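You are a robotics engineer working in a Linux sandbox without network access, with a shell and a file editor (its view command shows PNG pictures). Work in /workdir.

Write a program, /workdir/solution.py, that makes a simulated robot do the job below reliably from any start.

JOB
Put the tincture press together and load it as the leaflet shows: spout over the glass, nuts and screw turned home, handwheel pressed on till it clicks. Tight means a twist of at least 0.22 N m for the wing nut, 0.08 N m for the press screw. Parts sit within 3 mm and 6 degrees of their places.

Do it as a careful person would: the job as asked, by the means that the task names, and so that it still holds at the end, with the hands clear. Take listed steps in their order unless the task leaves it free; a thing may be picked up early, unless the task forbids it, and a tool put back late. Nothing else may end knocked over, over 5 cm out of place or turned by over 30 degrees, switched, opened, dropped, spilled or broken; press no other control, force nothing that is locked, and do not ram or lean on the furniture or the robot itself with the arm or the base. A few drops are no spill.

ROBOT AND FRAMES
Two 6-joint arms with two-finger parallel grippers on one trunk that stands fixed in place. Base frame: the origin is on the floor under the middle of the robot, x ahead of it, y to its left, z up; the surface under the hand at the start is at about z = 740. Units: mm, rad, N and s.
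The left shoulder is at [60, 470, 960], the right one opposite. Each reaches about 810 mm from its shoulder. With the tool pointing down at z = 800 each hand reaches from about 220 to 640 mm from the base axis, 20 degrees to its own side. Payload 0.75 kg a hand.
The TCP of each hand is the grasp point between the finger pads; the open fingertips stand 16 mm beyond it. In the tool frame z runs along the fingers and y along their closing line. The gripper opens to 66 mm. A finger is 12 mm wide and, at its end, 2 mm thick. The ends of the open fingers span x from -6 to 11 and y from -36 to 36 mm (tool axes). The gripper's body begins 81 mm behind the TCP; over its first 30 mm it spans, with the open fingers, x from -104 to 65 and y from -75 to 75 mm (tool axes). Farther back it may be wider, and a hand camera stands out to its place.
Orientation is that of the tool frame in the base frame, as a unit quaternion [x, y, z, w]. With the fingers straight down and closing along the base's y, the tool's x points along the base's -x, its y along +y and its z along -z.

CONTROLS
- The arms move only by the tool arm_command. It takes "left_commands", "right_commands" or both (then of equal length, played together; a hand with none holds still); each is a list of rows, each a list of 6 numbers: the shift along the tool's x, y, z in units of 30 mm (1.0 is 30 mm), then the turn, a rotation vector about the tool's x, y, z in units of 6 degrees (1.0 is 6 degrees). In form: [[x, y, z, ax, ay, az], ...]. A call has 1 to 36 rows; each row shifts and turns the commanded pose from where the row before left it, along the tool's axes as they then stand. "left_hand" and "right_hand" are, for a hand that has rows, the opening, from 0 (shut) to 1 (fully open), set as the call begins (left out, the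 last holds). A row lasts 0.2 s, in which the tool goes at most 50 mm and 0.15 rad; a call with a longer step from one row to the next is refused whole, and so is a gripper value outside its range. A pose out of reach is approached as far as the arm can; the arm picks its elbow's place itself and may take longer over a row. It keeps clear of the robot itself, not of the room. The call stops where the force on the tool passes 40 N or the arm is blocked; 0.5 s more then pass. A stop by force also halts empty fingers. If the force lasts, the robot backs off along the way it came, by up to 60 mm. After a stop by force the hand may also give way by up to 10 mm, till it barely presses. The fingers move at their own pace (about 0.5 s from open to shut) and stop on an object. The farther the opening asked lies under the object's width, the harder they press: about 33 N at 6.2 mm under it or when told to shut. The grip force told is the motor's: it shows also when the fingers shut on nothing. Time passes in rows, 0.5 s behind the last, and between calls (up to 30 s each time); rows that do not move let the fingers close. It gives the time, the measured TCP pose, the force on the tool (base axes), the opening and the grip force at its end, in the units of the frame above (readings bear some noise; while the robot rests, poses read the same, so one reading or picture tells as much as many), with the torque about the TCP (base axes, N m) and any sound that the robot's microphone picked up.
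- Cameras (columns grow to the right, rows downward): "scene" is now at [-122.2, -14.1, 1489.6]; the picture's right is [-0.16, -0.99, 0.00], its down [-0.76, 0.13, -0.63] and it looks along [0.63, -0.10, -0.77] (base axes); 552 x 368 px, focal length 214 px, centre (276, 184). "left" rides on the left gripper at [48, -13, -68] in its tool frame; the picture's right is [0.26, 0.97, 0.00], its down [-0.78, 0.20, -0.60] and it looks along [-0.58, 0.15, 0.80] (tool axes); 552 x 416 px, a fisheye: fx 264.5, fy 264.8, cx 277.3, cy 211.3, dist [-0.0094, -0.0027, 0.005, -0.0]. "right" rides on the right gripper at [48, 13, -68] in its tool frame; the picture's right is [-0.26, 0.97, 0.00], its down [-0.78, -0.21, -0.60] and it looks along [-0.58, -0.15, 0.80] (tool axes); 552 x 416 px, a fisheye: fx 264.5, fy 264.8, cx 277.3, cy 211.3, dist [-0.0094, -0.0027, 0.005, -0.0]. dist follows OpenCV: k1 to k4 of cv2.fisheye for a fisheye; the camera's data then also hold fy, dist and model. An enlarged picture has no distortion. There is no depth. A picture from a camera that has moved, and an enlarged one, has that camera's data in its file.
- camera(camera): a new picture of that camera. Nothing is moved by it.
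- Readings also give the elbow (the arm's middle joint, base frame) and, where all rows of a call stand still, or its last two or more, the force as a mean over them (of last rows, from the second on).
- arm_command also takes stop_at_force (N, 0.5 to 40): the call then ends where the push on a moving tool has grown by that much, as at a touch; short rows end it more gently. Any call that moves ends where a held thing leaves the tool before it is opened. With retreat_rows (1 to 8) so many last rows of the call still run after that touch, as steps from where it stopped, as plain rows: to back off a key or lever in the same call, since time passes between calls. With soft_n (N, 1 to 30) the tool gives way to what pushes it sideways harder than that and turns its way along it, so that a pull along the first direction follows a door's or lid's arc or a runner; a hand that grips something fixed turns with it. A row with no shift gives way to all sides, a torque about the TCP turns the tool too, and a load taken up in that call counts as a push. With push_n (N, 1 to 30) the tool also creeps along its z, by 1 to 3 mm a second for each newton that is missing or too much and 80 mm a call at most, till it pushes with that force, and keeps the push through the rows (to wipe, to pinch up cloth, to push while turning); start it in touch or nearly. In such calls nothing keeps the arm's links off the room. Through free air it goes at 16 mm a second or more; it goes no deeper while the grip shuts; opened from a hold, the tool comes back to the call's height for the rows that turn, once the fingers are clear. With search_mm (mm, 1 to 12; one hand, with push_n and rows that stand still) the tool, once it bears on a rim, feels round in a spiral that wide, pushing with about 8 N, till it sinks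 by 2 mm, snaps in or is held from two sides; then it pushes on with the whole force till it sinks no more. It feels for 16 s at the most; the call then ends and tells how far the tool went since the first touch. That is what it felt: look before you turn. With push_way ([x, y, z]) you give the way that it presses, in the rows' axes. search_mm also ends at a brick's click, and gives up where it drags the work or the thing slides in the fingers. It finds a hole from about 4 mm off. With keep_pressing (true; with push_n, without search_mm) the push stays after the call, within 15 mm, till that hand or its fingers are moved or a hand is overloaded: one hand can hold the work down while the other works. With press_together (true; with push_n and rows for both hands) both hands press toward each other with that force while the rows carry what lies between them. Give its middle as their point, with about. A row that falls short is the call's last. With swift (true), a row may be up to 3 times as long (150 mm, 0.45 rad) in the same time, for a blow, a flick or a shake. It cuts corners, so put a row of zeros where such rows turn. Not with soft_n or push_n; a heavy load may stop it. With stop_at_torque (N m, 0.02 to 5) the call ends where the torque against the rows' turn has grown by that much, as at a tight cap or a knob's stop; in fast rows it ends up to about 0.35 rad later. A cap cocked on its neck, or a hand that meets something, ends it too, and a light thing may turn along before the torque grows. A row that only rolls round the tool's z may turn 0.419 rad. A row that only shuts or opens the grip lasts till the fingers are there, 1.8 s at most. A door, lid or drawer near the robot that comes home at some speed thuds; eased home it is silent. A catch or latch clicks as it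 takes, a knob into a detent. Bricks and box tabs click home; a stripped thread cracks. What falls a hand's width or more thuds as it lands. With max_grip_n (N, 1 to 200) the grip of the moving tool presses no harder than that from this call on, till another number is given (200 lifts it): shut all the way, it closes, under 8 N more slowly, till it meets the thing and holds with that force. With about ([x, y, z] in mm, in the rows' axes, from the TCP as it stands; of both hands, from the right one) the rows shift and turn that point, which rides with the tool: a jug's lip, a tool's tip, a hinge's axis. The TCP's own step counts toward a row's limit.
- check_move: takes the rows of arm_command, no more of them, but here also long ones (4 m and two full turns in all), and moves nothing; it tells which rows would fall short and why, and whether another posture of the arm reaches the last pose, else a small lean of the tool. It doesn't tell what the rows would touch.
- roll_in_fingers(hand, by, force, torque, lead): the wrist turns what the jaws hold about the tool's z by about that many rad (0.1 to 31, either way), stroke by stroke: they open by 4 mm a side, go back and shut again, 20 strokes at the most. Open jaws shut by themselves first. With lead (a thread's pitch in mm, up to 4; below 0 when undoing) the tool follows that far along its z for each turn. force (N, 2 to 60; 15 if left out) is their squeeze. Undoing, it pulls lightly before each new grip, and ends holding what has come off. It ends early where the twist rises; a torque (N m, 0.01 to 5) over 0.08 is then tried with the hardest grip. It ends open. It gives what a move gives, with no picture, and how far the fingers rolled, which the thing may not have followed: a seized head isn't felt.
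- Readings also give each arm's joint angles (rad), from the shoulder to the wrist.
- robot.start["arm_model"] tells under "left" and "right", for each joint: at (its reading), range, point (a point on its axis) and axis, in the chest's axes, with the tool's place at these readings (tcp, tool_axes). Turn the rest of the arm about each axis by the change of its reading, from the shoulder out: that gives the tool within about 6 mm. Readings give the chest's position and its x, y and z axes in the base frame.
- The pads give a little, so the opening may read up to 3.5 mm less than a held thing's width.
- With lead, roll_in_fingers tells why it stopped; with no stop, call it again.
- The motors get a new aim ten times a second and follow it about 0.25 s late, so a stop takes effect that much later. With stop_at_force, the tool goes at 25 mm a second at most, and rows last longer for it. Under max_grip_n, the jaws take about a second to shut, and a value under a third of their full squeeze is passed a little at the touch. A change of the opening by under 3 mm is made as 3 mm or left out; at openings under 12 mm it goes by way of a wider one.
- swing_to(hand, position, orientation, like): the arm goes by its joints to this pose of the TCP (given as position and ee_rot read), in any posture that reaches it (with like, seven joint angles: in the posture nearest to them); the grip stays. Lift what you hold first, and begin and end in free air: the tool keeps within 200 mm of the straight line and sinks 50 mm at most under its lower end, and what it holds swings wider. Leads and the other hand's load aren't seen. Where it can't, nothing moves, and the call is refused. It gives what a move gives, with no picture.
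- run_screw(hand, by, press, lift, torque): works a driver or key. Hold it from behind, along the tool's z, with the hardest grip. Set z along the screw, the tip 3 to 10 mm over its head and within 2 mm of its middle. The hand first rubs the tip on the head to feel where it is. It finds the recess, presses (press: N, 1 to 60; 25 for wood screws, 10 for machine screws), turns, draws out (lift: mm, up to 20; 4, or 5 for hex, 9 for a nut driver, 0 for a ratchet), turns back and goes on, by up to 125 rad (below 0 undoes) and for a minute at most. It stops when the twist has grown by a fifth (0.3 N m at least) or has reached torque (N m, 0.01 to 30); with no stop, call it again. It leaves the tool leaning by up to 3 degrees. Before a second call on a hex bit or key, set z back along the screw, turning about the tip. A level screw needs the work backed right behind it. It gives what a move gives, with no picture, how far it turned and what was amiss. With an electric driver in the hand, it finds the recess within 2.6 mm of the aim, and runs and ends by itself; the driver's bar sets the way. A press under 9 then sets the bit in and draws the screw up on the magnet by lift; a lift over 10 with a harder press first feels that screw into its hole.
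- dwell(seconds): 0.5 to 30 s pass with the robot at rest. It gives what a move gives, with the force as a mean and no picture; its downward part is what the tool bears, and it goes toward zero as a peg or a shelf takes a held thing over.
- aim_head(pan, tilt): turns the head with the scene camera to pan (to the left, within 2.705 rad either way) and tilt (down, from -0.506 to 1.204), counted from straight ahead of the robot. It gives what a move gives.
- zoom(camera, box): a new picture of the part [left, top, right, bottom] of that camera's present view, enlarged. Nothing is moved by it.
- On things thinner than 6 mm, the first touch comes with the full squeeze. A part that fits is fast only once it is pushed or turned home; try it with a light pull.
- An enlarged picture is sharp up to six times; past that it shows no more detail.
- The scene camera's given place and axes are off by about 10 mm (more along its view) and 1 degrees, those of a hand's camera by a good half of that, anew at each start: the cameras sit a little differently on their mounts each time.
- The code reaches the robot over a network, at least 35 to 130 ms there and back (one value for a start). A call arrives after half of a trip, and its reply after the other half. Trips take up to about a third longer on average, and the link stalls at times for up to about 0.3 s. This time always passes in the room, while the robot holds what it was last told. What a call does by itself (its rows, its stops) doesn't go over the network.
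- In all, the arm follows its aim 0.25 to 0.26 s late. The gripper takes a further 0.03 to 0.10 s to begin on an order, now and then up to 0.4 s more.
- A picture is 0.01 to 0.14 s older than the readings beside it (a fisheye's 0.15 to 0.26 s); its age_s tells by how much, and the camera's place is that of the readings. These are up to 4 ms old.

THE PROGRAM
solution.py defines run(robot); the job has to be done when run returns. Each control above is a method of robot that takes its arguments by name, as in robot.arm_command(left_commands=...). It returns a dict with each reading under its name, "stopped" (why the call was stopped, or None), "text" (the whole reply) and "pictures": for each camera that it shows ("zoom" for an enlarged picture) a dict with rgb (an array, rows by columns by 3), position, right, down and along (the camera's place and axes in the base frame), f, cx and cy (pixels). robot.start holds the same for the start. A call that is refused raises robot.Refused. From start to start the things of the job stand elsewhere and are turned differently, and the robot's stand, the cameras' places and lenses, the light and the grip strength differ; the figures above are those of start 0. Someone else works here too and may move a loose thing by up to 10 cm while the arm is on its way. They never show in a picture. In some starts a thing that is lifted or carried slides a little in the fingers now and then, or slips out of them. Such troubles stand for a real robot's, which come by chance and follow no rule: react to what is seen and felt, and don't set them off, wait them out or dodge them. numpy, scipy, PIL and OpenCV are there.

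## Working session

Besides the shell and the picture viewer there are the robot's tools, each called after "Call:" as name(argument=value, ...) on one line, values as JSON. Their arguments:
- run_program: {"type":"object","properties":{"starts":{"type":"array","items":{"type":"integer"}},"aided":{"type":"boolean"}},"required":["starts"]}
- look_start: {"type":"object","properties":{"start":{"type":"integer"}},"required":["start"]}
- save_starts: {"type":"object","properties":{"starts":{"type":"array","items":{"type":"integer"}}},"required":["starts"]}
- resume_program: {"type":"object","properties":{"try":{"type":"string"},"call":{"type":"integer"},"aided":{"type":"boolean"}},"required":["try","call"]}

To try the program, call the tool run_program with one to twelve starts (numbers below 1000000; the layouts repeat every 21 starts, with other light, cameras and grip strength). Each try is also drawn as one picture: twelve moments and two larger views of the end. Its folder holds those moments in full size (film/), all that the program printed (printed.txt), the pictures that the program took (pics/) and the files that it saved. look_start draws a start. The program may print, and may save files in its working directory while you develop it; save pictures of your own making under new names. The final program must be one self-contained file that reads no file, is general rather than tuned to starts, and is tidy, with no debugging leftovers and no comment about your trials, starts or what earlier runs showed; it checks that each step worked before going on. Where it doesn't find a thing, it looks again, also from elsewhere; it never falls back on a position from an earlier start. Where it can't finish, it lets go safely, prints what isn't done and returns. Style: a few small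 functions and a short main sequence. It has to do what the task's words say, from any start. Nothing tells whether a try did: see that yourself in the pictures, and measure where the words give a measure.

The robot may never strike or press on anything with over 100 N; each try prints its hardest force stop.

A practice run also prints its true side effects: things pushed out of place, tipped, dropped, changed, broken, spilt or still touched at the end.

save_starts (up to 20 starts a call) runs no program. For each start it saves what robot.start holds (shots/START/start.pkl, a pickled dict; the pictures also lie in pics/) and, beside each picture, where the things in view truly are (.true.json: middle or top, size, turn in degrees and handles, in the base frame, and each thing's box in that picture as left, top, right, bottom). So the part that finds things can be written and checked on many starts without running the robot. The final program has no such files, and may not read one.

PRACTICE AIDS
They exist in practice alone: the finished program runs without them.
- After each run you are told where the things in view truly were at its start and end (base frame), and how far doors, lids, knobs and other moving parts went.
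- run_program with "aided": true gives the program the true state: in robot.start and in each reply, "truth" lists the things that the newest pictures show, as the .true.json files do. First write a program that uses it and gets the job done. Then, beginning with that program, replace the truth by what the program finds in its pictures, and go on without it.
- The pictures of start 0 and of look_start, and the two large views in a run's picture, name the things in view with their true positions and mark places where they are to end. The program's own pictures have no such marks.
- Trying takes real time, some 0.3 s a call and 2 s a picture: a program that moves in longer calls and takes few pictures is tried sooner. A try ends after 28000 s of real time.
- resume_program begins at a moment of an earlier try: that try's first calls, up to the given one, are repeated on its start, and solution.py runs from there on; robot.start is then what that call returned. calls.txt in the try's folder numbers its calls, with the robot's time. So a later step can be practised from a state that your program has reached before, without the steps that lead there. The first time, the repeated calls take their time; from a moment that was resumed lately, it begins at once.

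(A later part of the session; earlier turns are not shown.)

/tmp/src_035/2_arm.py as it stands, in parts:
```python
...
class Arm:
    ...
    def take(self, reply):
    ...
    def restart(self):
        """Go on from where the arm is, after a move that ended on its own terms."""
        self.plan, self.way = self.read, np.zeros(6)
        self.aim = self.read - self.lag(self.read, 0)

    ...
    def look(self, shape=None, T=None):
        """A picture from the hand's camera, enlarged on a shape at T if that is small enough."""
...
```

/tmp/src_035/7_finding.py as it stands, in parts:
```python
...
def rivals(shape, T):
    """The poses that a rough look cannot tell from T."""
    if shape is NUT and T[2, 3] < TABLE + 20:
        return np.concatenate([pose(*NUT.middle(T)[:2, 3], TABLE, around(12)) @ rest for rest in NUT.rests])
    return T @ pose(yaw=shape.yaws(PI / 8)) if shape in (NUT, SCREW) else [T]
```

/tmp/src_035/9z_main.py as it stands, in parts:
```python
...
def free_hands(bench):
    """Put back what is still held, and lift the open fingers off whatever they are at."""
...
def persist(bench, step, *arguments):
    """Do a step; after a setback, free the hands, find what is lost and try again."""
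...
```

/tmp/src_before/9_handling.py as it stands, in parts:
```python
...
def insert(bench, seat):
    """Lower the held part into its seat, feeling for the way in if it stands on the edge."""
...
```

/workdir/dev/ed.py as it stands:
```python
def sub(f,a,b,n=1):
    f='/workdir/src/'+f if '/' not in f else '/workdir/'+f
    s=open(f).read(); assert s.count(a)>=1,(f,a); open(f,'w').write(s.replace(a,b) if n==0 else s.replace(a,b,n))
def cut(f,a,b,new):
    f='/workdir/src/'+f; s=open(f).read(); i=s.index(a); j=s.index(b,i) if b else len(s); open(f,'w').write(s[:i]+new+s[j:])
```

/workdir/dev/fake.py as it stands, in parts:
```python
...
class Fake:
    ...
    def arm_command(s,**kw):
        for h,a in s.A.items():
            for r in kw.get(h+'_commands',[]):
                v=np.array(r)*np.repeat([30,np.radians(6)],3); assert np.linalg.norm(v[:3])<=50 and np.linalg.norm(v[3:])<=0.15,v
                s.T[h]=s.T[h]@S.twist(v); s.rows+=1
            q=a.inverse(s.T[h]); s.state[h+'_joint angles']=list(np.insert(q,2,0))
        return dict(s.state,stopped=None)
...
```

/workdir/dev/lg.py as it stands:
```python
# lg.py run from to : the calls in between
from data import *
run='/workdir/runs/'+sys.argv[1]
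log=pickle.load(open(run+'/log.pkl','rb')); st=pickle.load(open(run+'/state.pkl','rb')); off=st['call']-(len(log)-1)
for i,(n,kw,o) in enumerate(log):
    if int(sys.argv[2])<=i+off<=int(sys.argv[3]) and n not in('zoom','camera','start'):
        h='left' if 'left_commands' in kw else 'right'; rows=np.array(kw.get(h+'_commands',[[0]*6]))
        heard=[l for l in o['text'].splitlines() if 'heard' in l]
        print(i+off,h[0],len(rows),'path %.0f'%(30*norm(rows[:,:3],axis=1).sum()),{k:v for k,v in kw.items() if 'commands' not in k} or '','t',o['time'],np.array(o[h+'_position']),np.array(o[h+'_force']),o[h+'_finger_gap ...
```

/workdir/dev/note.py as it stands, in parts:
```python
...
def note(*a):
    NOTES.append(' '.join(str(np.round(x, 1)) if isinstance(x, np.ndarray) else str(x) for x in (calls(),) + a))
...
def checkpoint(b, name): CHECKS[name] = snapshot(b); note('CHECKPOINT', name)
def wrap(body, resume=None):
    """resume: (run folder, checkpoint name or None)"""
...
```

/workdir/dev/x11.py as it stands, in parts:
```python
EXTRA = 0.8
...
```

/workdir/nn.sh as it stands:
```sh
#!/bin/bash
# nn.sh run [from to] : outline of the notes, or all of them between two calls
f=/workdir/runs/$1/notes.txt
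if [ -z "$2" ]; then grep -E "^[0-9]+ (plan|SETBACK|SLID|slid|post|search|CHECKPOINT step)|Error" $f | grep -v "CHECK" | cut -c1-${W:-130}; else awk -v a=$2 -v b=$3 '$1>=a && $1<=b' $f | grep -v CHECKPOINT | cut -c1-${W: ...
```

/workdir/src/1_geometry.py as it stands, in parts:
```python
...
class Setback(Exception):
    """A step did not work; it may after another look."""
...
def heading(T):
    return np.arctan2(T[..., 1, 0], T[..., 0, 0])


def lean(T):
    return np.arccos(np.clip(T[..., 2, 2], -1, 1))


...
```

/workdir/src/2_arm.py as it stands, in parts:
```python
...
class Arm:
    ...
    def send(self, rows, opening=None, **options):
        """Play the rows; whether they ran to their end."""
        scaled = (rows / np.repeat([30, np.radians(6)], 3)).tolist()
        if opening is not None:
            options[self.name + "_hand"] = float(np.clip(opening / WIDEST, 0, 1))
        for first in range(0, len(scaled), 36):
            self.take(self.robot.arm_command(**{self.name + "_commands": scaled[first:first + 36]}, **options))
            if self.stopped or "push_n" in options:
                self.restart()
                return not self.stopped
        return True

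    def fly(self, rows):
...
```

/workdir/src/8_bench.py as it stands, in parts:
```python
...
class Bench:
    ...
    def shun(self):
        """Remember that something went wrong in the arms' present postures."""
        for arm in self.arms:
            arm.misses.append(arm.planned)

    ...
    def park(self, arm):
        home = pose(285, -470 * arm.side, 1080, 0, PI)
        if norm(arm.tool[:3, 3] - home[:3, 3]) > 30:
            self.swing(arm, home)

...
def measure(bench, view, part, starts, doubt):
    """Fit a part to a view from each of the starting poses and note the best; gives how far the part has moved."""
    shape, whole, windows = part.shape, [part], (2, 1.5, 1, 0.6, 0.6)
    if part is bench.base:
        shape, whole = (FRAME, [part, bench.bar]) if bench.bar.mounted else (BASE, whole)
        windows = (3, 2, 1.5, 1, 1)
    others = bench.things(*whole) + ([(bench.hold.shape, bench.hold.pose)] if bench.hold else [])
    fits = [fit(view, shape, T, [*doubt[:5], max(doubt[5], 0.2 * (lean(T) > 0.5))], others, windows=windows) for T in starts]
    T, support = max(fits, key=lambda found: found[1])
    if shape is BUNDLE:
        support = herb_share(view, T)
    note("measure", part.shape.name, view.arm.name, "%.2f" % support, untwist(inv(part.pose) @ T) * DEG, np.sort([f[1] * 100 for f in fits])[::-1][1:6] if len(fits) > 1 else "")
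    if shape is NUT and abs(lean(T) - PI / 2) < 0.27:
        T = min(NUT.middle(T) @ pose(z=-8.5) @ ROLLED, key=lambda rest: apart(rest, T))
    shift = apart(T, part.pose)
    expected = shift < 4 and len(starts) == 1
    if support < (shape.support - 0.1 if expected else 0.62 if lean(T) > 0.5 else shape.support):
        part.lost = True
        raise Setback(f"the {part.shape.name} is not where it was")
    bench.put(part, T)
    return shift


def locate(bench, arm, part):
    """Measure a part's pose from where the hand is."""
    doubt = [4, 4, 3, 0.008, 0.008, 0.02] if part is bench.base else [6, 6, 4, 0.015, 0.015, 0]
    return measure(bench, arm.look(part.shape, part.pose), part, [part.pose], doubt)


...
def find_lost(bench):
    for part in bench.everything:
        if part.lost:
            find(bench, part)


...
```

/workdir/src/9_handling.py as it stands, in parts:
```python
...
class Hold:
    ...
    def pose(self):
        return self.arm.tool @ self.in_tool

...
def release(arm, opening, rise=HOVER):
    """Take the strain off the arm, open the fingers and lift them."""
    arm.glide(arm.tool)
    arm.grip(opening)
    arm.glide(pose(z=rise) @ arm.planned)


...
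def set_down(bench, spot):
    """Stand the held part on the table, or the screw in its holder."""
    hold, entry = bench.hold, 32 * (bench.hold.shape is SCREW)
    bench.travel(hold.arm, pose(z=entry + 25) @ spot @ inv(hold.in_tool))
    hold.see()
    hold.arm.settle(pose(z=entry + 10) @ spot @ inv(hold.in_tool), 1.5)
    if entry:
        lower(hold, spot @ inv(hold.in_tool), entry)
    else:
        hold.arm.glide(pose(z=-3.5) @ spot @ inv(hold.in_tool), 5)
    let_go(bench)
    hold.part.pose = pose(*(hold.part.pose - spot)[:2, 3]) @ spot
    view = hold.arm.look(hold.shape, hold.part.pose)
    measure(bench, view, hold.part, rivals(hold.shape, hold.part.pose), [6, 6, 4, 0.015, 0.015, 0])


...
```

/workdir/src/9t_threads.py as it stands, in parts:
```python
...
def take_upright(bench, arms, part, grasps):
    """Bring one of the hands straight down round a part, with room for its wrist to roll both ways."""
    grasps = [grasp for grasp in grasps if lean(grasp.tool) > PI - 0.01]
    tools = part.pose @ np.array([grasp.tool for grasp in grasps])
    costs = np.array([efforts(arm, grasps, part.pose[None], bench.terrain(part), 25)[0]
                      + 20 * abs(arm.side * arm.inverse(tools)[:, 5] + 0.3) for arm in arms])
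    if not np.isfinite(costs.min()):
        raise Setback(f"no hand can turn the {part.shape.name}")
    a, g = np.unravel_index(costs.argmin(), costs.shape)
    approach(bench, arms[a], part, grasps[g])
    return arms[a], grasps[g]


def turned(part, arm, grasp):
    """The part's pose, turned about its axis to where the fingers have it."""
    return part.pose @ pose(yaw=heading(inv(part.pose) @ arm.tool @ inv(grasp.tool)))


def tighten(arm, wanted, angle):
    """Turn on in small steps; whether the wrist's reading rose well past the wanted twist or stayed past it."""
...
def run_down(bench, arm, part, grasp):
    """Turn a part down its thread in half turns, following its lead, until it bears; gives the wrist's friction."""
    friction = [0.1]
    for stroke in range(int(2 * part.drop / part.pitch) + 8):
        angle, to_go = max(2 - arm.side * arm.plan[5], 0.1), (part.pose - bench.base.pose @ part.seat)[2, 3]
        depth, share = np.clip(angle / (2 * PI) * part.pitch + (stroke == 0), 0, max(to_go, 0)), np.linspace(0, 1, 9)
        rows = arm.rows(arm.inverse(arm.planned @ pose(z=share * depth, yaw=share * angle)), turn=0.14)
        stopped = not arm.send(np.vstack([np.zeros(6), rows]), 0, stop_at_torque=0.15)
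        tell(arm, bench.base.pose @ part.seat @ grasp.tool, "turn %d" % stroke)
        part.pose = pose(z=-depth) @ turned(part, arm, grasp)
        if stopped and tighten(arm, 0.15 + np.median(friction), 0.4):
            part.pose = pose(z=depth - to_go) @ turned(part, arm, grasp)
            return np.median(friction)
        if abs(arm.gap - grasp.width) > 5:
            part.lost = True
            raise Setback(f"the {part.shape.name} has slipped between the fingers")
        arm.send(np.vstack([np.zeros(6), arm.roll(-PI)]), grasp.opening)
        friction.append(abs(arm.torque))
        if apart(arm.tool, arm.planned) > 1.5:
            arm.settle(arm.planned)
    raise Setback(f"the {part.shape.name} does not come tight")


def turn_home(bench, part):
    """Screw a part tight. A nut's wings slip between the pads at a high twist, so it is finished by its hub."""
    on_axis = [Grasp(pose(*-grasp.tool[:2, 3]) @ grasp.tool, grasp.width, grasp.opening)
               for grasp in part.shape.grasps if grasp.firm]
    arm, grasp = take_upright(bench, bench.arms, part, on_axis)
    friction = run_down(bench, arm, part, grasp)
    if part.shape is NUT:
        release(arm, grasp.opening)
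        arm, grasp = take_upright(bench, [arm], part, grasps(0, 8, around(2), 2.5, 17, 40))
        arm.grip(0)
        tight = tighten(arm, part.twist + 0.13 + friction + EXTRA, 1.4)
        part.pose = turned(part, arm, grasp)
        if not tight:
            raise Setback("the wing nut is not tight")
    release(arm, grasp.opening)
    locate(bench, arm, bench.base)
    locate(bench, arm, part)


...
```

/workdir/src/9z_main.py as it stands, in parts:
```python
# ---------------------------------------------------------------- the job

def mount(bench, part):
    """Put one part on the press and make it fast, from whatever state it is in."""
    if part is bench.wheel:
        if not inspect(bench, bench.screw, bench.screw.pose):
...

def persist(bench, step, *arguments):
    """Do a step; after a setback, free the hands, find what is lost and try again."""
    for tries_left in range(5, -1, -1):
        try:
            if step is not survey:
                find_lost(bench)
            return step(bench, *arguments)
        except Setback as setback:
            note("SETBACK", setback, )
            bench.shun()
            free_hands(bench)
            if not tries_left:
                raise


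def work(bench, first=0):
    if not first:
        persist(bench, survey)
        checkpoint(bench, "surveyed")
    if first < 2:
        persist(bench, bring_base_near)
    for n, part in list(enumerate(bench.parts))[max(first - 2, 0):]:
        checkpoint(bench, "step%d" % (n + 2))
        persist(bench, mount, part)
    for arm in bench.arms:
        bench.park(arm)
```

```bash
cd /workdir && python3 - <<'E'
import sys; sys.path.insert(0,'dev')
from ed import *
sub('8_bench.py','''    expected = shift < 4 and len(starts) == 1
    if support < (shape.support - 0.1 if expected else 0.62 if lean(T) > 0.5 else shape.support):
''','''    needed = 0.62 if lean(T) > 0.5 else 0.55 if len(starts) > 1 else shape.support
    if support < (shape.support - 0.1 if shift < 4 and len(starts) == 1 else needed):
''')
sub('8_bench.py','''def locate(bench, arm, part):
    """Measure a part's pose from where the hand is."""
''','''def locate(bench, arm, part, turned=False):
    """Measure a part's pose from where the hand is, also if it may have turned or tipped."""
''')
sub('8_bench.py','''    return measure(bench, arm.look(part.shape, part.pose), part, [part.pose], doubt)
''','''    starts = rivals(part.shape, part.pose) if turned else [part.pose]
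    return measure(bench, arm.look(part.shape, part.pose), part, starts, doubt)
''')
sub('9_handling.py','''    view = hold.arm.look(hold.shape, hold.part.pose)
    measure(bench, view, hold.part, rivals(hold.shape, hold.part.pose), [6, 6, 4, 0.015, 0.015, 0])
''','''    locate(bench, hold.arm, hold.part, turned=True)
''')
sub('9t_threads.py','+ 0.3) for arm in arms])','+ 0.8) for arm in arms])')
sub('9t_threads.py','''        tight = tighten(arm, part.twist + 0.13 + friction + EXTRA, 1.4)
        part.pose = turned(part, arm, grasp)
        if not tight:
            raise Setback("the wing nut is not tight")
    release(arm, grasp.opening)
    locate(bench, arm, bench.base)
    locate(bench, arm, part)
''','''        if not tighten(arm, part.twist + 0.2 + friction, 1.8):
            part.lost = True
            raise Setback("the wing nut is not tight")
    release(arm, grasp.opening)
    locate(bench, arm, bench.base)
    locate(bench, arm, part, turned=True)
''')
sub('9t_threads.py','''def turned(part, arm, grasp):
    """The part's pose, turned about its axis to where the fingers have it."""
    return part.pose @ pose(yaw=heading(inv(part.pose) @ arm.tool @ inv(grasp.tool)))


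''','')
sub('9t_threads.py','''        part.pose = pose(z=-depth) @ turned(part, arm, grasp)
        if stopped and tighten(arm, 0.15 + np.median(friction), 0.4):
            part.pose = pose(z=depth - to_go) @ turned(part, arm, grasp)
            return np.median(friction)
''','''        bears = stopped and tighten(arm, 0.15 + np.median(friction), 0.4)
        part.pose = part.pose @ pose(z=-to_go if bears else -depth, yaw=heading(inv(part.pose) @ arm.tool @ inv(grasp.tool)))
        if bears:
            return np.median(friction)
''')
sub('2_arm.py','''            self.take(self.robot.arm_command(**{self.name + "_commands": scaled[first:first + 36]}, **options))
''','''            try:
                self.take(self.robot.arm_command(**{self.name + "_commands": scaled[first:first + 36]}, **options))
            except self.robot.Refused as refusal:
                self.restart()
                raise Setback(f"a move of the {self.name} arm was refused: {refusal}") from None
''')
cut('9z_main.py','def persist(',None,'''def persist(bench, step, *arguments):
    """Do a step; after a setback, free the hands, find what is lost and try again."""
    for attempt in range(TRIES):
        try:
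            if attempt:
                free_hands(bench)
            if step is not survey:
                find_lost(bench)
            return step(bench, *arguments)
        except Setback as setback:
            note("SETBACK", setback)
            bench.shun()
            if attempt == TRIES - 1:
                raise


def run(robot):
    bench = Bench(robot)
    to_mount = list(bench.parts)
    try:
        persist(bench, survey)
        checkpoint(bench, "surveyed")
        persist(bench, bring_base_near)
        while to_mount:
            checkpoint(bench, "step%d" % (13 - len(to_mount)))
            persist(bench, mount, to_mount[0])
            to_mount.pop(0)
    except Setback as setback:
        print(f"Stopped, as {setback}. Not mounted:", ", ".join(part.shape.name for part in to_mount))
        with suppress(Setback):
            free_hands(bench)
    for arm in bench.arms:
        with suppress(Setback):
            bench.park(arm)

''')
sub('9z_main.py','# ---------------------------------------------------------------- the job\n','# ---------------------------------------------------------------- the job\n\nTRIES = 8\n\n')
open('dev/all.py','w').write('''
plain_run, PlainBench = run, Bench
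def whole(b):
    global Bench
    Bench = lambda robot: b
    plain_run(None)
def work(bench, first):
    if first < 2: persist(bench, bring_base_near)
    for n, part in list(enumerate(bench.parts))[max(first - 2, 0):]:
        checkpoint(bench, "step%d" % (n + 2)); persist(bench, mount, part)
    for arm in bench.arms: bench.park(arm)
run = wrap(whole)
''')
E
./build.sh note.py tell.py all.py; cp -r src /tmp/src_040
```

```text
1891 solution.py
```

Call:
run_program(starts=[42,44,46,47,49,52,53,54,58,59])

```text
start 42: the program ran to its end; ended at 2260 s after 895 calls; force stops 0; side effects: none; picture: runs/040_start42/film.png
truly, at the start (base frame, mm): tincture press base middle [608.0, -78.0, 844.0], turned 93.0 degrees; dram glass middle [322.0, 360.0, 762.0], turned 3.0 degrees; spouted drip pan middle [405.0, 95.0, 749.0], turned 114.0 degrees; grooved drain disc middle [266.0, 125.0, 745.0], turned -76.0 degrees; perforated sleeve middle [325.0, 261.0, 772.0], turned -1.0 degrees; muslin herb bundle middle [412.0, 358.0, 760.0], turned -26.0 degrees; black press plate middle [373.0, -337.0, 757.0], turned -75.0 degrees; green crossbar middle [332.0, -155.0, 751.0], turned 94.0 degrees; wing nut middle [377.0, -9.0, 748.0], turned -178.0 degrees; wing nut middle [438.0, -98.0, 748.0], turned -107.0 degrees; press screw middle [468.0, -268.0, 803.0], turned -73.0 degrees; red handwheel middle [234.0, -338.0, 750.0], turned -23.0 degrees; press screw holder middle [468.0, -268.0, 760.0], turned -73.0 degrees
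truly, at the end (base frame, mm): tincture press base middle [351.0, -52.0, 844.0], turned 84.0 degrees; dram glass middle [408.0, -58.0, 770.0], turned -77.0 degrees; spouted drip pan middle [342.0, -51.0, 805.0], turned 84.0 degrees; grooved drain disc middle [325.0, -48.0, 805.0], turned 98.0 degrees; perforated sleeve middle [324.0, -47.0, 832.0], turned -126.0 degrees; black press plate middle [323.0, -47.0, 867.0], turned 160.0 degrees; green crossbar middle [324.0, -49.0, 926.0], turned 85.0 degrees; wing nut middle [332.0, 26.0, 942.0], turned 40.0 degrees; wing nut middle [317.0, -124.0, 942.0], turned 146.0 degrees; press screw middle [324.0, -49.0, 934.0], turned -65.0 degrees; red handwheel middle [324.0, -49.0, 990.0], turned -155.0 degrees; press screw holder middle [466.0, -268.0, 760.0], turned -73.0 degrees
real 2409 5 setbacks 308 MB

start 44: the program ran to its end; ended at 2534 s after 1015 calls; force stops 0; side effects: none; picture: runs/040_start44/film.png
truly, at the start (base frame, mm): tincture press base middle [590.0, 25.0, 844.0], turned 105.0 degrees; dram glass middle [354.0, 24.0, 762.0], turned 57.0 degrees; spouted drip pan middle [617.0, 290.0, 749.0], turned -11.0 degrees; grooved drain disc middle [340.0, 332.0, 745.0], turned 64.0 degrees; perforated sleeve middle [432.0, 286.0, 772.0], turned -83.0 degrees; muslin herb bundle middle [395.0, 426.0, 760.0], turned -117.0 degrees; black press plate middle [405.0, 191.0, 757.0], turned -80.0 degrees; green crossbar middle [390.0, -330.0, 751.0], turned -150.0 degrees; wing nut middle [293.0, -157.0, 748.0], turned -3.0 degrees; wing nut middle [347.0, -123.0, 748.0], turned -81.0 degrees; press screw middle [596.0, -153.0, 803.0], turned -124.0 degrees; red handwheel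 middle [435.0, -216.0, 750.0], turned 68.0 degrees; press screw holder middle [596.0, -153.0, 760.0], turned -124.0 degrees
truly, at the end (base frame, mm): tincture press base middle [370.0, -42.0, 844.0], turned 83.0 degrees; dram glass middle [428.0, -50.0, 770.0], turned -42.0 degrees; spouted drip pan middle [361.0, -42.0, 805.0], turned 82.0 degrees; grooved drain disc middle [343.0, -40.0, 805.0], turned 116.0 degrees; perforated sleeve middle [343.0, -40.0, 832.0], turned 149.0 degrees; black press plate middle [342.0, -41.0, 867.0], turned 135.0 degrees; green crossbar middle [344.0, -38.0, 926.0], turned -97.0 degrees; wing nut middle [335.0, -113.0, 942.0], turned -146.0 degrees; wing nut middle [354.0, 36.0, 942.0], turned 80.0 degrees; press screw middle [344.0, -38.0, 934.0], turned -37.0 degrees; red handwheel middle [344.0, -38.0, 990.0], turned -125.0 degrees
real 2586 3 setbacks 311 MB

start 46: the program ran to its end; ended at 2106 s after 869 calls; force stops 0; side effects: none; picture: runs/040_start46/film.png
truly, at the start (base frame, mm): tincture press base middle [501.0, 42.0, 844.0], turned -81.0 degrees; dram glass middle [278.0, 266.0, 762.0], turned -155.0 degrees; spouted drip pan middle [492.0, 327.0, 749.0], turned -69.0 degrees; grooved drain disc middle [246.0, 131.0, 745.0], turned -15.0 degrees; perforated sleeve middle [262.0, 450.0, 772.0], turned 111.0 degrees; muslin herb bundle middle [457.0, 522.0, 760.0], turned 6.0 degrees; black press plate middle [333.0, -250.0, 757.0], turned -150.0 degrees; green crossbar middle [328.0, 85.0, 751.0], turned -97.0 degrees; wing nut middle [230.0, 16.0, 748.0], turned -93.0 degrees; press screw middle [481.0, -136.0, 803.0], turned -89.0 degrees; red handwheel middle [315.0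, -153.0, 750.0], turned 15.0 degrees; press screw holder middle [481.0, -136.0, 760.0], turned -89.0 degrees
truly, at the end (base frame, mm): tincture press base middle [350.0, 104.0, 844.0], turned -161.0 degrees; dram glass middle [330.0, 159.0, 770.0], turned -150.0 degrees; spouted drip pan middle [352.0, 96.0, 805.0], turned -161.0 degrees; perforated sleeve middle [359.0, 80.0, 832.0], turned -139.0 degrees; black press plate middle [359.0, 79.0, 867.0], turned -11.0 degrees; green crossbar middle [358.0, 80.0, 926.0], turned 19.0 degrees; wing nut middle [288.0, 55.0, 942.0], turned -84.0 degrees; wing nut middle [429.0, 105.0, 942.0], turned -11.0 degrees; press screw middle [358.0, 80.0, 934.0], turned -145.0 degrees; red handwheel middle [358.0, 80.0, 990.0], turned -56.0 degrees
real 2140 2 setbacks 363 MB

start 47: the program ran to its end; ended at 2004 s after 848 calls; force stops 0; side effects: none; picture: runs/040_start47/film.png
truly, at the start (base frame, mm): tincture press base middle [492.0, -82.0, 844.0], turned -77.0 degrees; dram glass middle [316.0, 395.0, 762.0], turned 29.0 degrees; spouted drip pan middle [337.0, 113.0, 749.0], turned -80.0 degrees; grooved drain disc middle [275.0, 274.0, 745.0], turned 174.0 degrees; perforated sleeve middle [480.0, 206.0, 772.0], turned -7.0 degrees; muslin herb bundle middle [364.0, 242.0, 760.0], turned 175.0 degrees; black press plate middle [286.0, -30.0, 757.0], turned 11.0 degrees; green crossbar middle [323.0, -304.0, 751.0], turned 84.0 degrees; wing nut middle [310.0, -128.0, 748.0], turned 33.0 degrees; wing nut middle [297.0, -501.0, 748.0], turned 45.0 degrees; press screw middle [595.0, -303.0, 803.0], turned -126.0 degrees; red handwheel middle [250.0, -351.0, 750.0], turned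 -93.0 degrees; press screw holder middle [595.0, -303.0, 760.0], turned -126.0 degrees
truly, at the end (base frame, mm): tincture press base middle [340.0, -133.0, 844.0], turned -6.0 degrees; dram glass middle [334.0, -191.0, 770.0], turned 4.0 degrees; spouted drip pan middle [340.0, -126.0, 805.0], turned -8.0 degrees; grooved drain disc middle [342.0, -108.0, 805.0], turned -160.0 degrees; perforated sleeve middle [342.0, -107.0, 832.0], turned -173.0 degrees; muslin herb bundle middle [340.0, -105.0, 830.0], turned -115.0 degrees; black press plate middle [342.0, -106.0, 867.0], turned -69.0 degrees; green crossbar middle [342.0, -107.0, 926.0], turned -6.0 degrees; wing nut middle [268.0, -99.0, 942.0], turned -171.0 degrees; wing nut middle [417.0, -116.0, 942.0], turned -50.0 degrees; press screw middle [342.0, -107.0, 934.0], turned 54.0 degrees; red handwheel middle [342.0, -107.0, 990.0], turned -126.0 degrees
real 2152 1 setbacks 329 MB

start 49: the program ran to its end; ended at 2549 s after 1028 calls; force stops 0; side effects: none; picture: runs/040_start49/film.png
truly, at the start (base frame, mm): tincture press base middle [535.0, 136.0, 844.0], turned -91.0 degrees; dram glass middle [321.0, 313.0, 762.0], turned -74.0 degrees; spouted drip pan middle [602.0, 427.0, 749.0], turned 101.0 degrees; grooved drain disc middle [314.0, 219.0, 745.0], turned 161.0 degrees; perforated sleeve middle [437.0, 414.0, 772.0], turned 74.0 degrees; muslin herb bundle middle [473.0, 505.0, 760.0], turned 91.0 degrees; black press plate middle [405.0, -101.0, 757.0], turned -179.0 degrees; green crossbar middle [483.0, -35.0, 751.0], turned 1.0 degrees; wing nut middle [331.0, -40.0, 748.0], turned -81.0 degrees; wing nut middle [335.0, 110.0, 748.0], turned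 166.0 degrees; press screw middle [627.0, -110.0, 803.0], turned -88.0 degrees; red handwheel middle [354.0, -239.0, 750.0], turned -32.0 degrees; press screw holder middle [627.0, -111.0, 760.0], turned -88.0 degrees
truly, at the end (base frame, mm): tincture press base middle [346.0, 31.0, 844.0], turned 92.0 degrees; dram glass middle [404.0, 34.0, 770.0], turned 47.0 degrees; spouted drip pan middle [337.0, 31.0, 805.0], turned 91.0 degrees; grooved drain disc middle [318.0, 31.0, 805.0], turned -13.0 degrees; perforated sleeve middle [317.0, 31.0, 832.0], turned 77.0 degrees; black press plate middle [317.0, 31.0, 867.0], turned 100.0 degrees; green crossbar middle [319.0, 30.0, 926.0], turned 92.0 degrees; wing nut middle [323.0, -45.0, 942.0], turned -89.0 degrees; wing nut middle [317.0, 105.0, 942.0], turned 152.0 degrees; press screw middle [319.0, 30.0, 934.0], turned 3.0 degrees; red handwheel middle [319.0, 30.0, 990.0], turned -178.0 degrees
real 2516 2 setbacks 318 MB

start 52: the program ran to its end; ended at 2448 s after 1008 calls; force stops 0; side effects: none; picture: runs/040_start52/film.png
truly, at the start (base frame, mm): tincture press base middle [489.0, -14.0, 844.0], turned -79.0 degrees; dram glass middle [259.0, 175.0, 762.0], turned 113.0 degrees; spouted drip pan middle [447.0, 472.0, 749.0], turned 95.0 degrees; grooved drain disc middle [392.0, 245.0, 745.0], turned 122.0 degrees; perforated sleeve middle [519.0, 196.0, 772.0], turned -51.0 degrees; muslin herb bundle middle [338.0, 117.0, 760.0], turned -4.0 degrees; black press plate middle [218.0, -175.0, 757.0], turned 22.0 degrees; green crossbar middle [399.0, -349.0, 751.0], turned 71.0 degrees; wing nut middle [342.0, 20.0, 748.0], turned 52.0 degrees; wing nut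 middle [358.0, -203.0, 748.0], turned -104.0 degrees; press screw middle [598.0, -225.0, 803.0], turned -57.0 degrees; red handwheel middle [211.0, -20.0, 750.0], turned 164.0 degrees; press screw holder middle [598.0, -225.0, 760.0], turned -57.0 degrees
truly, at the end (base frame, mm): tincture press base middle [393.0, -209.0, 844.0], turned -112.0 degrees; dram glass middle [340.0, -187.0, 770.0], turned -12.0 degrees; spouted drip pan middle [400.0, -211.0, 805.0], turned -111.0 degrees; grooved drain disc middle [416.0, -218.0, 805.0], turned 27.0 degrees; perforated sleeve middle [416.0, -219.0, 832.0], turned -138.0 degrees; black press plate middle [417.0, -219.0, 867.0], turned 113.0 degrees; green crossbar middle [416.0, -219.0, 926.0], turned -112.0 degrees; wing nut middle [446.0, -149.0, 942.0], turned 158.0 degrees; wing nut middle [389.0, -288.0, 942.0], turned 66.0 degrees; press screw middle [416.0, -219.0, 934.0], turned 84.0 degrees; red handwheel middle [416.0, -219.0, 990.0], turned -96.0 degrees
real 2524 4 setbacks 754 MB

start 53: the program ran to its end; ended at 2367 s after 1012 calls; force stops 0; side effects: none; picture: runs/040_start53/film.png
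truly, at the start (base frame, mm): tincture press base middle [529.0, -97.0, 844.0], turned 80.0 degrees; dram glass middle [343.0, 128.0, 762.0], turned -110.0 degrees; spouted drip pan middle [566.0, 111.0, 749.0], turned -87.0 degrees; grooved drain disc middle [452.0, 293.0, 745.0], turned -127.0 degrees; perforated sleeve middle [434.0, 120.0, 772.0], turned -100.0 degrees; muslin herb bundle middle [233.0, -38.0, 760.0], turned 14.0 degrees; black press plate middle [494.0, -426.0, 757.0], turned 106.0 degrees; green crossbar middle [340.0, -118.0, 751.0], turned 62.0 degrees; wing nut middle [410.0, -344.0, 748.0], turned 62.0 degrees; wing nut middle [322.0, -312.0, 748.0], turned 134.0 degrees; press screw middle [558.0, -283.0, 803.0], turned -102.0 degrees; red handwheel middle [324.0, -416.0, 750.0], turned -154.0 degrees; press screw holder middle [558.0, -283.0, 760.0], turned -102.0 degrees
truly, at the end (base frame, mm): tincture press base middle [387.0, -123.0, 844.0], turned 148.0 degrees; dram glass middle [417.0, -74.0, 770.0], turned 129.0 degrees; spouted drip pan middle [383.0, -131.0, 805.0], turned 149.0 degrees; perforated sleeve middle [374.0, -145.0, 832.0], turned 86.0 degrees; black press plate middle [375.0, -145.0, 867.0], turned 134.0 degrees; green crossbar middle [373.0, -144.0, 926.0], turned -32.0 degrees; wing nut middle [310.0, -105.0, 942.0], turned 60.0 degrees; wing nut middle [437.0, -185.0, 942.0], turned 59.0 degrees; press screw middle [373.0, -144.0, 934.0], turned -91.0 degrees; red handwheel middle [373.0, -144.0, 990.0], turned -1.0 degrees; press screw holder middle [557.0, -284.0, 760.0], turned -102.0 degrees
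real 2319 8 setbacks 430 MB

start 54: the program ran to its end; ended at 2132 s after 923 calls; force stops 0; side effects: none; picture: runs/040_start54/film.png
truly, at the start (base frame, mm): tincture press base middle [535.0, 17.0, 844.0], turned -107.0 degrees; dram glass middle [323.0, 3.0, 762.0], turned 54.0 degrees; spouted drip pan middle [589.0, 347.0, 749.0], turned 176.0 degrees; grooved drain disc middle [447.0, 200.0, 745.0], turned 142.0 degrees; perforated sleeve middle [341.0, 149.0, 772.0], turned 82.0 degrees; muslin herb bundle middle [329.0, 400.0, 760.0], turned 158.0 degrees; black press plate middle [321.0, -112.0, 757.0], turned -86.0 degrees; green crossbar middle [655.0, -215.0, 751.0], turned 68.0 degrees; wing nut middle [322.0, -341.0, 748.0], turned 90.0 degrees; wing nut middle [492.0, -350.0, 748.0], turned -143.0 degrees; press screw middle [475.0, -220.0, 803.0], turned -56.0 degrees; red handwheel middle [400.0, -477.0, 750.0], turned -7.0 degrees; press screw holder middle [475.0, -220.0, 760.0], turned -56.0 degrees
truly, at the end (base frame, mm): tincture press base middle [358.0, -47.0, 844.0], turned 94.0 degrees; dram glass middle [416.0, -43.0, 770.0], turned 179.0 degrees; spouted drip pan middle [349.0, -47.0, 805.0], turned 97.0 degrees; perforated sleeve middle [330.0, -50.0, 832.0], turned 174.0 degrees; black press plate middle [329.0, -50.0, 867.0], turned 146.0 degrees; green crossbar middle [332.0, -49.0, 926.0], turned 94.0 degrees; wing nut middle [327.0, 25.0, 942.0], turned 51.0 degrees; wing nut middle [338.0, -124.0, 942.0], turned 156.0 degrees; press screw middle [332.0, -49.0, 934.0], turned 50.0 degrees; red handwheel middle [332.0, -49.0, 990.0], turned 140.0 degrees; press screw holder middle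 [474.0, -220.0, 760.0], turned -56.0 degrees
real 2190 1 setbacks 313 MB

start 58: the program ran to its end; ended at 1130 s after 434 calls; force stops 0; side effects: none; picture: runs/040_start58/film.png
truly, at the start (base frame, mm): tincture press base middle [509.0, -2.0, 844.0], turned -93.0 degrees; dram glass middle [269.0, 5.0, 762.0], turned -133.0 degrees; spouted drip pan middle [520.0, 238.0, 749.0], turned 11.0 degrees; grooved drain disc middle [395.0, 212.0, 745.0], turned 131.0 degrees; perforated sleeve middle [350.0, 316.0, 772.0], turned -91.0 degrees; muslin herb bundle middle [351.0, 414.0, 760.0], turned 125.0 degrees; black press plate middle [361.0, 23.0, 757.0], turned -70.0 degrees; green crossbar middle [681.0, -192.0, 751.0], turned 81.0 degrees; wing nut middle [300.0, -155.0, 748.0], turned 74.0 degrees; wing nut middle [383.0, -56.0, 748.0], turned 62.0 degrees; press screw middle [558.0, -205.0, 803.0], turned -93.0 degrees; red handwheel middle [482.0, -311.0, 750.0], turned 107.0 degrees; press screw holder middle [558.0, -205.0, 760.0], turned -93.0 degrees
truly, at the end (base frame, mm): tincture press base middle [509.0, -2.0, 844.0], turned -93.0 degrees; dram glass middle [269.0, 5.0, 762.0], turned -133.0 degrees; spouted drip pan middle [507.0, 242.0, 749.0], turned -43.0 degrees; grooved drain disc middle [395.0, 212.0, 745.0], turned 131.0 degrees; perforated sleeve middle [326.0, 120.0, 772.0], turned -8.0 degrees; muslin herb bundle middle [351.0, 414.0, 760.0], turned 125.0 degrees; black press plate middle [361.0, -280.0, 757.0], turned 152.0 degrees; green crossbar middle [680.0, -215.0, 755.0], turned 94.0 degrees; wing nut middle [300.0, -155.0, 748.0], turned 74.0 degrees; wing nut middle [383.0, -56.0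, 748.0], turned 62.0 degrees; press screw middle [558.0, -205.0, 803.0], turned -93.0 degrees; red handwheel middle [482.0, -311.0, 750.0], turned 107.0 degrees
Stopped, as the crossbar cannot be found. Not mounted: glass, pan, disc, sleeve, bundle, plate, crossbar, wing nut, wing nut, press screw, handwheel
real 1101 8 setbacks 266 MB

start 59: the program ran to its end; ended at 2048 s after 879 calls; force stops 0; side effects: none; picture: runs/040_start59/film.png
truly, at the start (base frame, mm): tincture press base middle [512.0, 28.0, 844.0], turned -43.0 degrees; dram glass middle [419.0, 375.0, 762.0], turned -108.0 degrees; spouted drip pan middle [582.0, 295.0, 749.0], turned 77.0 degrees; grooved drain disc middle [433.0, 225.0, 745.0], turned 151.0 degrees; perforated sleeve middle [274.0, 60.0, 772.0], turned 69.0 degrees; muslin herb bundle middle [289.0, 220.0, 760.0], turned -14.0 degrees; black press plate middle [308.0, -64.0, 757.0], turned -156.0 degrees; green crossbar middle [555.0, -178.0, 751.0], turned -4.0 degrees; wing nut middle [307.0, -233.0, 748.0], turned 133.0 degrees; wing nut middle [294.0, -147.0, 748.0], turned 72.0 degrees; press screw middle [407.0, -189.0, 803.0], turned -107.0 degrees; red handwheel middle [324.0, -337.0, 750.0], turned 105.0 degrees; press screw holder middle [407.0, -190.0, 760.0], turned -107.0 degrees
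truly, at the end (base frame, mm): tincture press base middle [336.0, 57.0, 844.0], turned -16.0 degrees; dram glass middle [321.0, 1.0, 770.0], turned -49.0 degrees; spouted drip pan middle [338.0, 66.0, 805.0], turned -18.0 degrees; perforated sleeve middle [343.0, 84.0, 832.0], turned -80.0 degrees; black press plate middle [343.0, 84.0, 867.0], turned -54.0 degrees; green crossbar middle [344.0, 82.0, 926.0], turned 164.0 degrees; wing nut middle [271.0, 102.0, 942.0], turned -151.0 degrees; wing nut middle [415.0, 61.0, 942.0], turned 7.0 degrees; press screw middle [344.0, 82.0, 934.0], turned 15.0 degrees; red handwheel middle [344.0, 82.0, 990.0], turned 14.0 degrees; press screw holder middle [407.0, -190.0, 760.0], turned -107.0 degrees
real 2055 2 setbacks 312 MB
```

```bash
cd /workdir; for s in 42 44 46 47 49 52 53 54 59; do echo "== $s"; grep -E "SETBACK" runs/040_start$s/notes.txt | cut -c1-120; done; echo; ./nn.sh 040_start58; cat runs/040_start42/printed.txt | head
```

```text
== 42
119 SETBACK the fingers did not get round the wing nut
130 SETBACK the fingers did not get round the wing nut
164 SETBACK the fingers did not get round the wing nut
179 SETBACK the wing nut is not in the hand as it should be
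192 SETBACK the fingers did not get round the wing nut
== 44
114 SETBACK the wing nut is not where it was
175 SETBACK the fingers did not get round the wing nut
372 SETBACK the base does not come within reach
== 46
165 SETBACK the wing nut is not where it was
176 SETBACK the wing nut is not where it was
== 47
159 SETBACK the fingers did not get round the wing nut
== 49
160 SETBACK the wing nut is not in the hand as it should be
187 SETBACK the wing nut is not in the hand as it should be
== 52
76 SETBACK the pan is not where it was
173 SETBACK the wing nut has slid in the hand
215 SETBACK the fingers did not get round the wing nut
962 SETBACK the fingers did not get round the handwheel
== 53
251 SETBACK the pan did not go into its place
343 SETBACK the sleeve does not go down
387 SETBACK the sleeve is not where it was
832 SETBACK the handwheel is not where it was
885 SETBACK the fingers did not get round the handwheel
900 SETBACK the fingers did not get round the handwheel
942 SETBACK the handwheel does not click
952 SETBACK the handwheel is not where it was
== 54
216 SETBACK the sleeve is not where it was
== 59
152 SETBACK the fingers did not get round the wing nut
448 SETBACK the crossbar is not in the hand as it should be

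83 slide 285 ('r', '38+7', [-155.0, -44.0]) ('r', '44+7', [-30.0, -142.0]) [ 384.7 -134.2] turn -86 short -34
83 plan pan left [519.1 256.6] goal [522. 258. 740.] cost 0+0+29 tilt 0.00
105 plan sleeve left [352.3 317.7] goal [330. 122. 740.] cost 0+0+15 tilt 0.00
122 plan plate right [364.   24.8] goal [ 364. -280.  740.] cost 2+2+0 tilt 0.19
141 plan crossbar right [ 686.4 -188.7]  [350.  -4. 740.] cost 30+16+130 tilt 0.55
150 SETBACK the right arm was stopped: stopped in row 8 (right hand): the held thing left the tool; the commanded pose is now the 
191 SETBACK the crossbar cannot be found
230 SETBACK the crossbar cannot be found
268 SETBACK the crossbar cannot be found
308 SETBACK the crossbar cannot be found
349 SETBACK the crossbar cannot be found
391 SETBACK the crossbar cannot be found
431 SETBACK the crossbar cannot be found
real 2409 5 setbacks 308 MB
```

View /workdir/runs/040_start58/film.png

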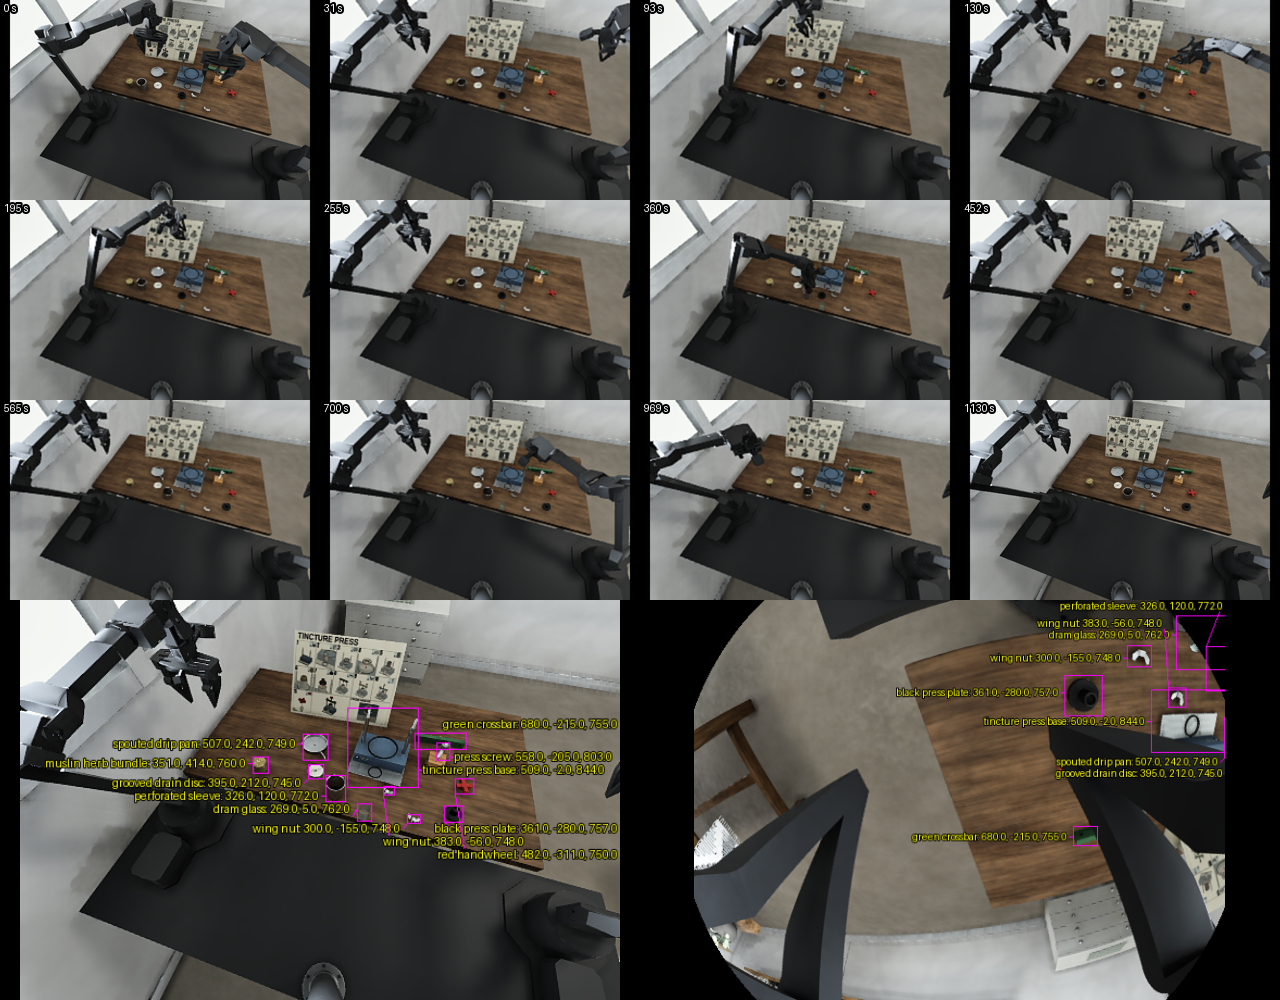

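```bash
cd /workdir; ./nn.sh 040_start58 141 160; cd dev; python3 lg.py 040_start58 141 153; cat mv.py; cd ..; grep -h "plan crossbar" runs/0{33,35,40}_*/notes.txt | cut -c1-110
```

```text
141 measure plate right 0.80 [-0.8  0.4 -1.2  0.2 -0.1  0. ] 
141 plan crossbar right [ 686.4 -188.7]  [350.  -4. 740.] cost 30+16+130 tilt 0.55
143 measure crossbar right 0.92 [-1.   1.9 -2.2  0.1 -0.5  0. ] 
145 measure crossbar right 0.88 [-0.2 -0.3 -0.2 -0.1  0.1 -0. ] 
146 at [-1.8  0.9  0.1 -0.2 -0.   0.1] [-9.4 -3.9  2.4]
149 hand crossbar 0.82 gap 23.5 [ 2.9 -0.2 -0.1 -0.4 -0.8  0. ]
150 SETBACK the right arm was stopped: stopped in row 8 (right hand): the held thing left the tool; the commanded pose is now the measured one
157 measure crossbar right 0.14 [ -1.6 -29.5   1.2  -0.    0.    7.5] 
142 r 21 path 498  t 416.9 [ 680.6 -198.4  816.5] [-0.5  0.8  2.4] 45.5  
144 r 11 path 46  t 419.9 [ 680.7 -197.7  784.1] [-13.1  -5.1   2.3] 45.5  
146 r 4 path 12  t 421.6 [ 682.1 -196.8  774.5] [-9.4 -3.9  2.4] 45.5  
147 r 3 path 0 {'max_grip_n': 200, 'right_hand': 0.0} t 423.0 [ 684.2 -196.3  775. ] [-9.6 -4.   3.3] 23.5  
148 r 10 path 64  t 425.6 [ 677.7 -199.5  806.1] [-0.3 -0.6 -6.7] 23.5  
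150 r 25 path 772  t 428.3 [ 652.4 -200.6 1001.2] [-10.3  -5.   -2.3] 0.0  stopped in row 8 (right hand): the held thing left the tool; the commanded pose is now the heard: thud
151 l 3 path 0 {'max_grip_n': 200, 'left_hand': 1.0} t 429.6 [ 281.8  466.1 1078.7] [ 1.8 -0.3  1.6] 65.8  
152 r 4 path 0  t 431.0 [ 653.7 -202.3 1000. ] [-11.5  -5.3  -3. ] 0.0  
153 r 3 path 0 {'max_grip_n': 200, 'right_hand': 0.12121212121212122} t 433.2 [ 654.1 -203.1  999.7] [4.3 0.9 2.1] 8.1  
# mv.py run:call,call run:call ... : pictures of several runs
from data import *
ims=[]; H=int(os.environ.get('H',300))
for arg in sys.argv[1:]:
    run,cs=arg.split(':'); b,get=run_views(run)
    for c in map(int,cs.split(',')):
        k=max(k for k in get.calls if k<=c); im=(255*get(k).rgb**float(os.environ.get('G',.8))).astype(np.uint8)
        im=im[:,(im.shape[1]-im.shape[0])//2:][:,:im.shape[0]] if os.environ.get('SQ','1')=='1' else im
        im=cv2.resize(im,None,fx=H/im.shape[0],fy=H/im.shape[0],interpolation=cv2.INTER_AREA); cv2.putText(im,'%s %d'%(run.split('start')[1],k),(4,16),0,.55,(255,255,0),1); ims.append(im)
sheet(ims,int(os.environ.get('C',5)))
89 plan crossbar left [ 334.9 -156.1] goal [530. 270. 740.] cost 10+8+0 tilt 0.60
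422 plan crossbar left [529.9 267.3]  [466. 270. 740.] cost 0+0+53 tilt 0.01
440 plan crossbar left [463.1 268.3] goal [348.7 -80.3 915.3] cost 10+18+0 tilt 0.80
700 plan crossbar right [ 388.7 -335.1] goal [ 370.9 -128.7  915.8] cost 1+0+0 tilt 0.01
496 plan crossbar right [ 670.3 -157.1]  [ 602. -154.  740.] cost 13+9+37 tilt 0.55
516 plan crossbar right [ 604.6 -150.4] goal [361.4 -82.7 914.9] cost 8+5+0 tilt 0.40
375 plan crossbar right [ 294.4 -196.2]  [ 292. -236.  740.] cost 3+2+35 tilt 0.00
393 plan crossbar right [ 288.7 -236.7] goal [308.9  60.8 915. ] cost 5+5+0 tilt 0.40
98 plan crossbar left [328.3  84.6] goal [428. 418. 740.] cost 0+0+0 tilt 0.00
426 plan crossbar left [429.9 418.5] goal [376.1  77.9 916.2] cost 0+0+0 tilt 0.00
466 plan crossbar left [377.6 425.9] goal [376.1  77.9 916.2] cost 2+0+0 tilt 0.01
345 plan crossbar right [ 324.7 -300.1] goal [341.2 -65.5 913.5] cost 3+0+0 tilt 0.01
500 plan crossbar right [ 664.6 -266.3]  [352. -16. 740.] cost 7+5+25 tilt 0.40
519 plan crossbar right [352.1 -12.3] goal [ 393.  -180.3  915.4] cost 0+0+0 tilt 0.00
530 plan crossbar right [352.7 -12.8] goal [ 393.  -180.3  915.4] cost 1+0+0 tilt 0.02
90 plan crossbar left [ 334.6 -155.1] goal [524. 180. 740.] cost 11+7+0 tilt 0.55
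107 plan crossbar left [ 334.6 -164.7] goal [526. 214. 740.] cost 12+8+0 tilt 0.70
126 plan crossbar left [ 333.1 -163.9] goal [516. 230. 740.] cost 12+10+0 tilt 0.69
152 plan crossbar right [ 352.8 -185. ]  [296.  24. 740.] cost 0+0+25 tilt 0.01
170 plan crossbar left [296.5  23.8] goal [514. 230. 740.] cost 0+0+0 tilt 0.00
335 plan crossbar right [ 417.4 -109.6] goal [314.6  45.3 917.3] cost 6+8+0 tilt 0.40
172 plan crossbar right [ 390.5 -334.4] goal [316. -26. 740.] cost 1+0+0 tilt 0.00
285 plan crossbar right [317.3 -27. ] goal [338. -16. 740.] cost 0+0+0 tilt 0.00
418 plan crossbar right [ 294.7 -197.1]  [ 318. -164.  740.] cost 1+0+35 tilt 0.00
441 plan crossbar right [ 315.9 -166.9] goal [305.3  65.  915.1] cost 5+5+0 tilt 0.40
92 plan crossbar left [328.6  83.6] goal [424. 422. 740.] cost 0+0+0 tilt 0.00
355 plan crossbar left [423.7 422.7] goal [358.7  81.3 915.7] cost 0+0+0 tilt 0.01
376 plan crossbar right [ 326.9 -300.5] goal [339.4 -67.  914.2] cost 2+0+0 tilt 0.00
370 plan crossbar right [ 574.3 -201. ] goal [307.4  63.4 914.2] cost 12+16+0 tilt 0.60
72 plan crossbar left [494.  -33.4] goal [572. 306. 740.] cost 9+7+0 tilt 0.54
634 plan crossbar left [572.4 305.5]  [314.  20. 740.] cost 1+0+25 tilt 0.01
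654 plan crossbar right [311.8  20.5] goal [ 428.9 -206.5  914.6] cost 0+0+0 tilt 0.00
404 plan crossbar right [ 553.6 -329.1]  [ 474. -362.  740.] cost 5+5+26 tilt 0.40
421 plan crossbar right [ 473.7 -359.9] goal [ 383.  -124.9  914.5] cost 1+0+0 tilt 0.00
711 plan crossbar left [641.3 120.1]  [358.  10. 740.] cost 10+7+27 tilt 0.55
729 plan crossbar left [633.4 118.3]  [360.  14. 740.] cost 8+7+29 tilt 0.55
750 plan crossbar right [359.2  11.5] goal [ 403.5 -176.9  915.5] cost 3+0+0 tilt 0.01
95 plan crossbar right [ 334.4 -155.9] goal [ 362. -228.  740.] cost 0+0+0 tilt 0.00
479 plan crossbar right [ 362.3 -228.6] goal [325.2 -51.  916.5] cost 1+0+0 tilt 0.00
580 plan crossbar right [ 389.  -336.6] goal [348.1 -42.7 915.5] cost 1+2+0 tilt 0.01
95 plan crossbar left [327.6  85. ] goal [354. 344. 740.] cost 2+2+5 tilt 0.20
417 plan crossbar left [351.7 346.1] goal [359.3  79.2 915.4] cost 5+2+0 tilt 0.21
133 plan crossbar right [ 325.9 -300.7] goal [ 452. -434.  740.] cost 2+2+0 tilt 0.20
418 plan crossbar right [ 451.7 -432.6] goal [ 342.  -103.3  914.3] cost 0+0+0 tilt 0.01
125 plan crossbar right [494.4 -34.3] goal [ 534. -132.  740.] cost 5+5+6 tilt 0.40
553 plan crossbar right [ 535.3 -129.8] goal [328.1  30.8 914.3] cost 3+6+0 tilt 0.20
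146 plan crossbar right [ 402.4 -352.1] goal [ 506. -364.  740.] cost 1+0+3 tilt 0.00
547 plan crossbar right [ 505.5 -362.9] goal [ 424.7 -220.8  915. ] cost 1+0+0 tilt 0.01
74 plan crossbar right [ 338.5 -119.1] goal [270. 106. 740.] cost 5+10+12 tilt 0.40
440 plan crossbar right [272.1 110.1] goal [ 371.1 -143.5  914.1] cost 7+5+0 tilt 0.40
511 plan crossbar right [ 652.8 -211.8] goal [329.9 -47.1 915. ] cost 13+8+0 tilt 0.60
141 plan crossbar right [ 686.4 -188.7]  [350.  -4. 740.] cost 30+16+130 tilt 0.55
109 plan crossbar right [ 554.9 -172.9] goal [ 554. -170.  740.] cost 2+2+100 tilt 0.20
157 plan crossbar right [ 552.8 -168.9] goal [ 560. -164.  740.] cost 2+2+100 tilt 0.20
263 plan crossbar right [ 560.7 -164.1] goal [506. -34. 740.] cost 13+13+30 tilt 0.39
435 plan crossbar left [506.3 -33.8] goal [340.5  85.  915.1] cost 23+7+0 tilt 0.60
456 plan crossbar left [500.5 -29.2] goal [340.5  85.  915.1] cost 39+7+0 tilt 0.60
```

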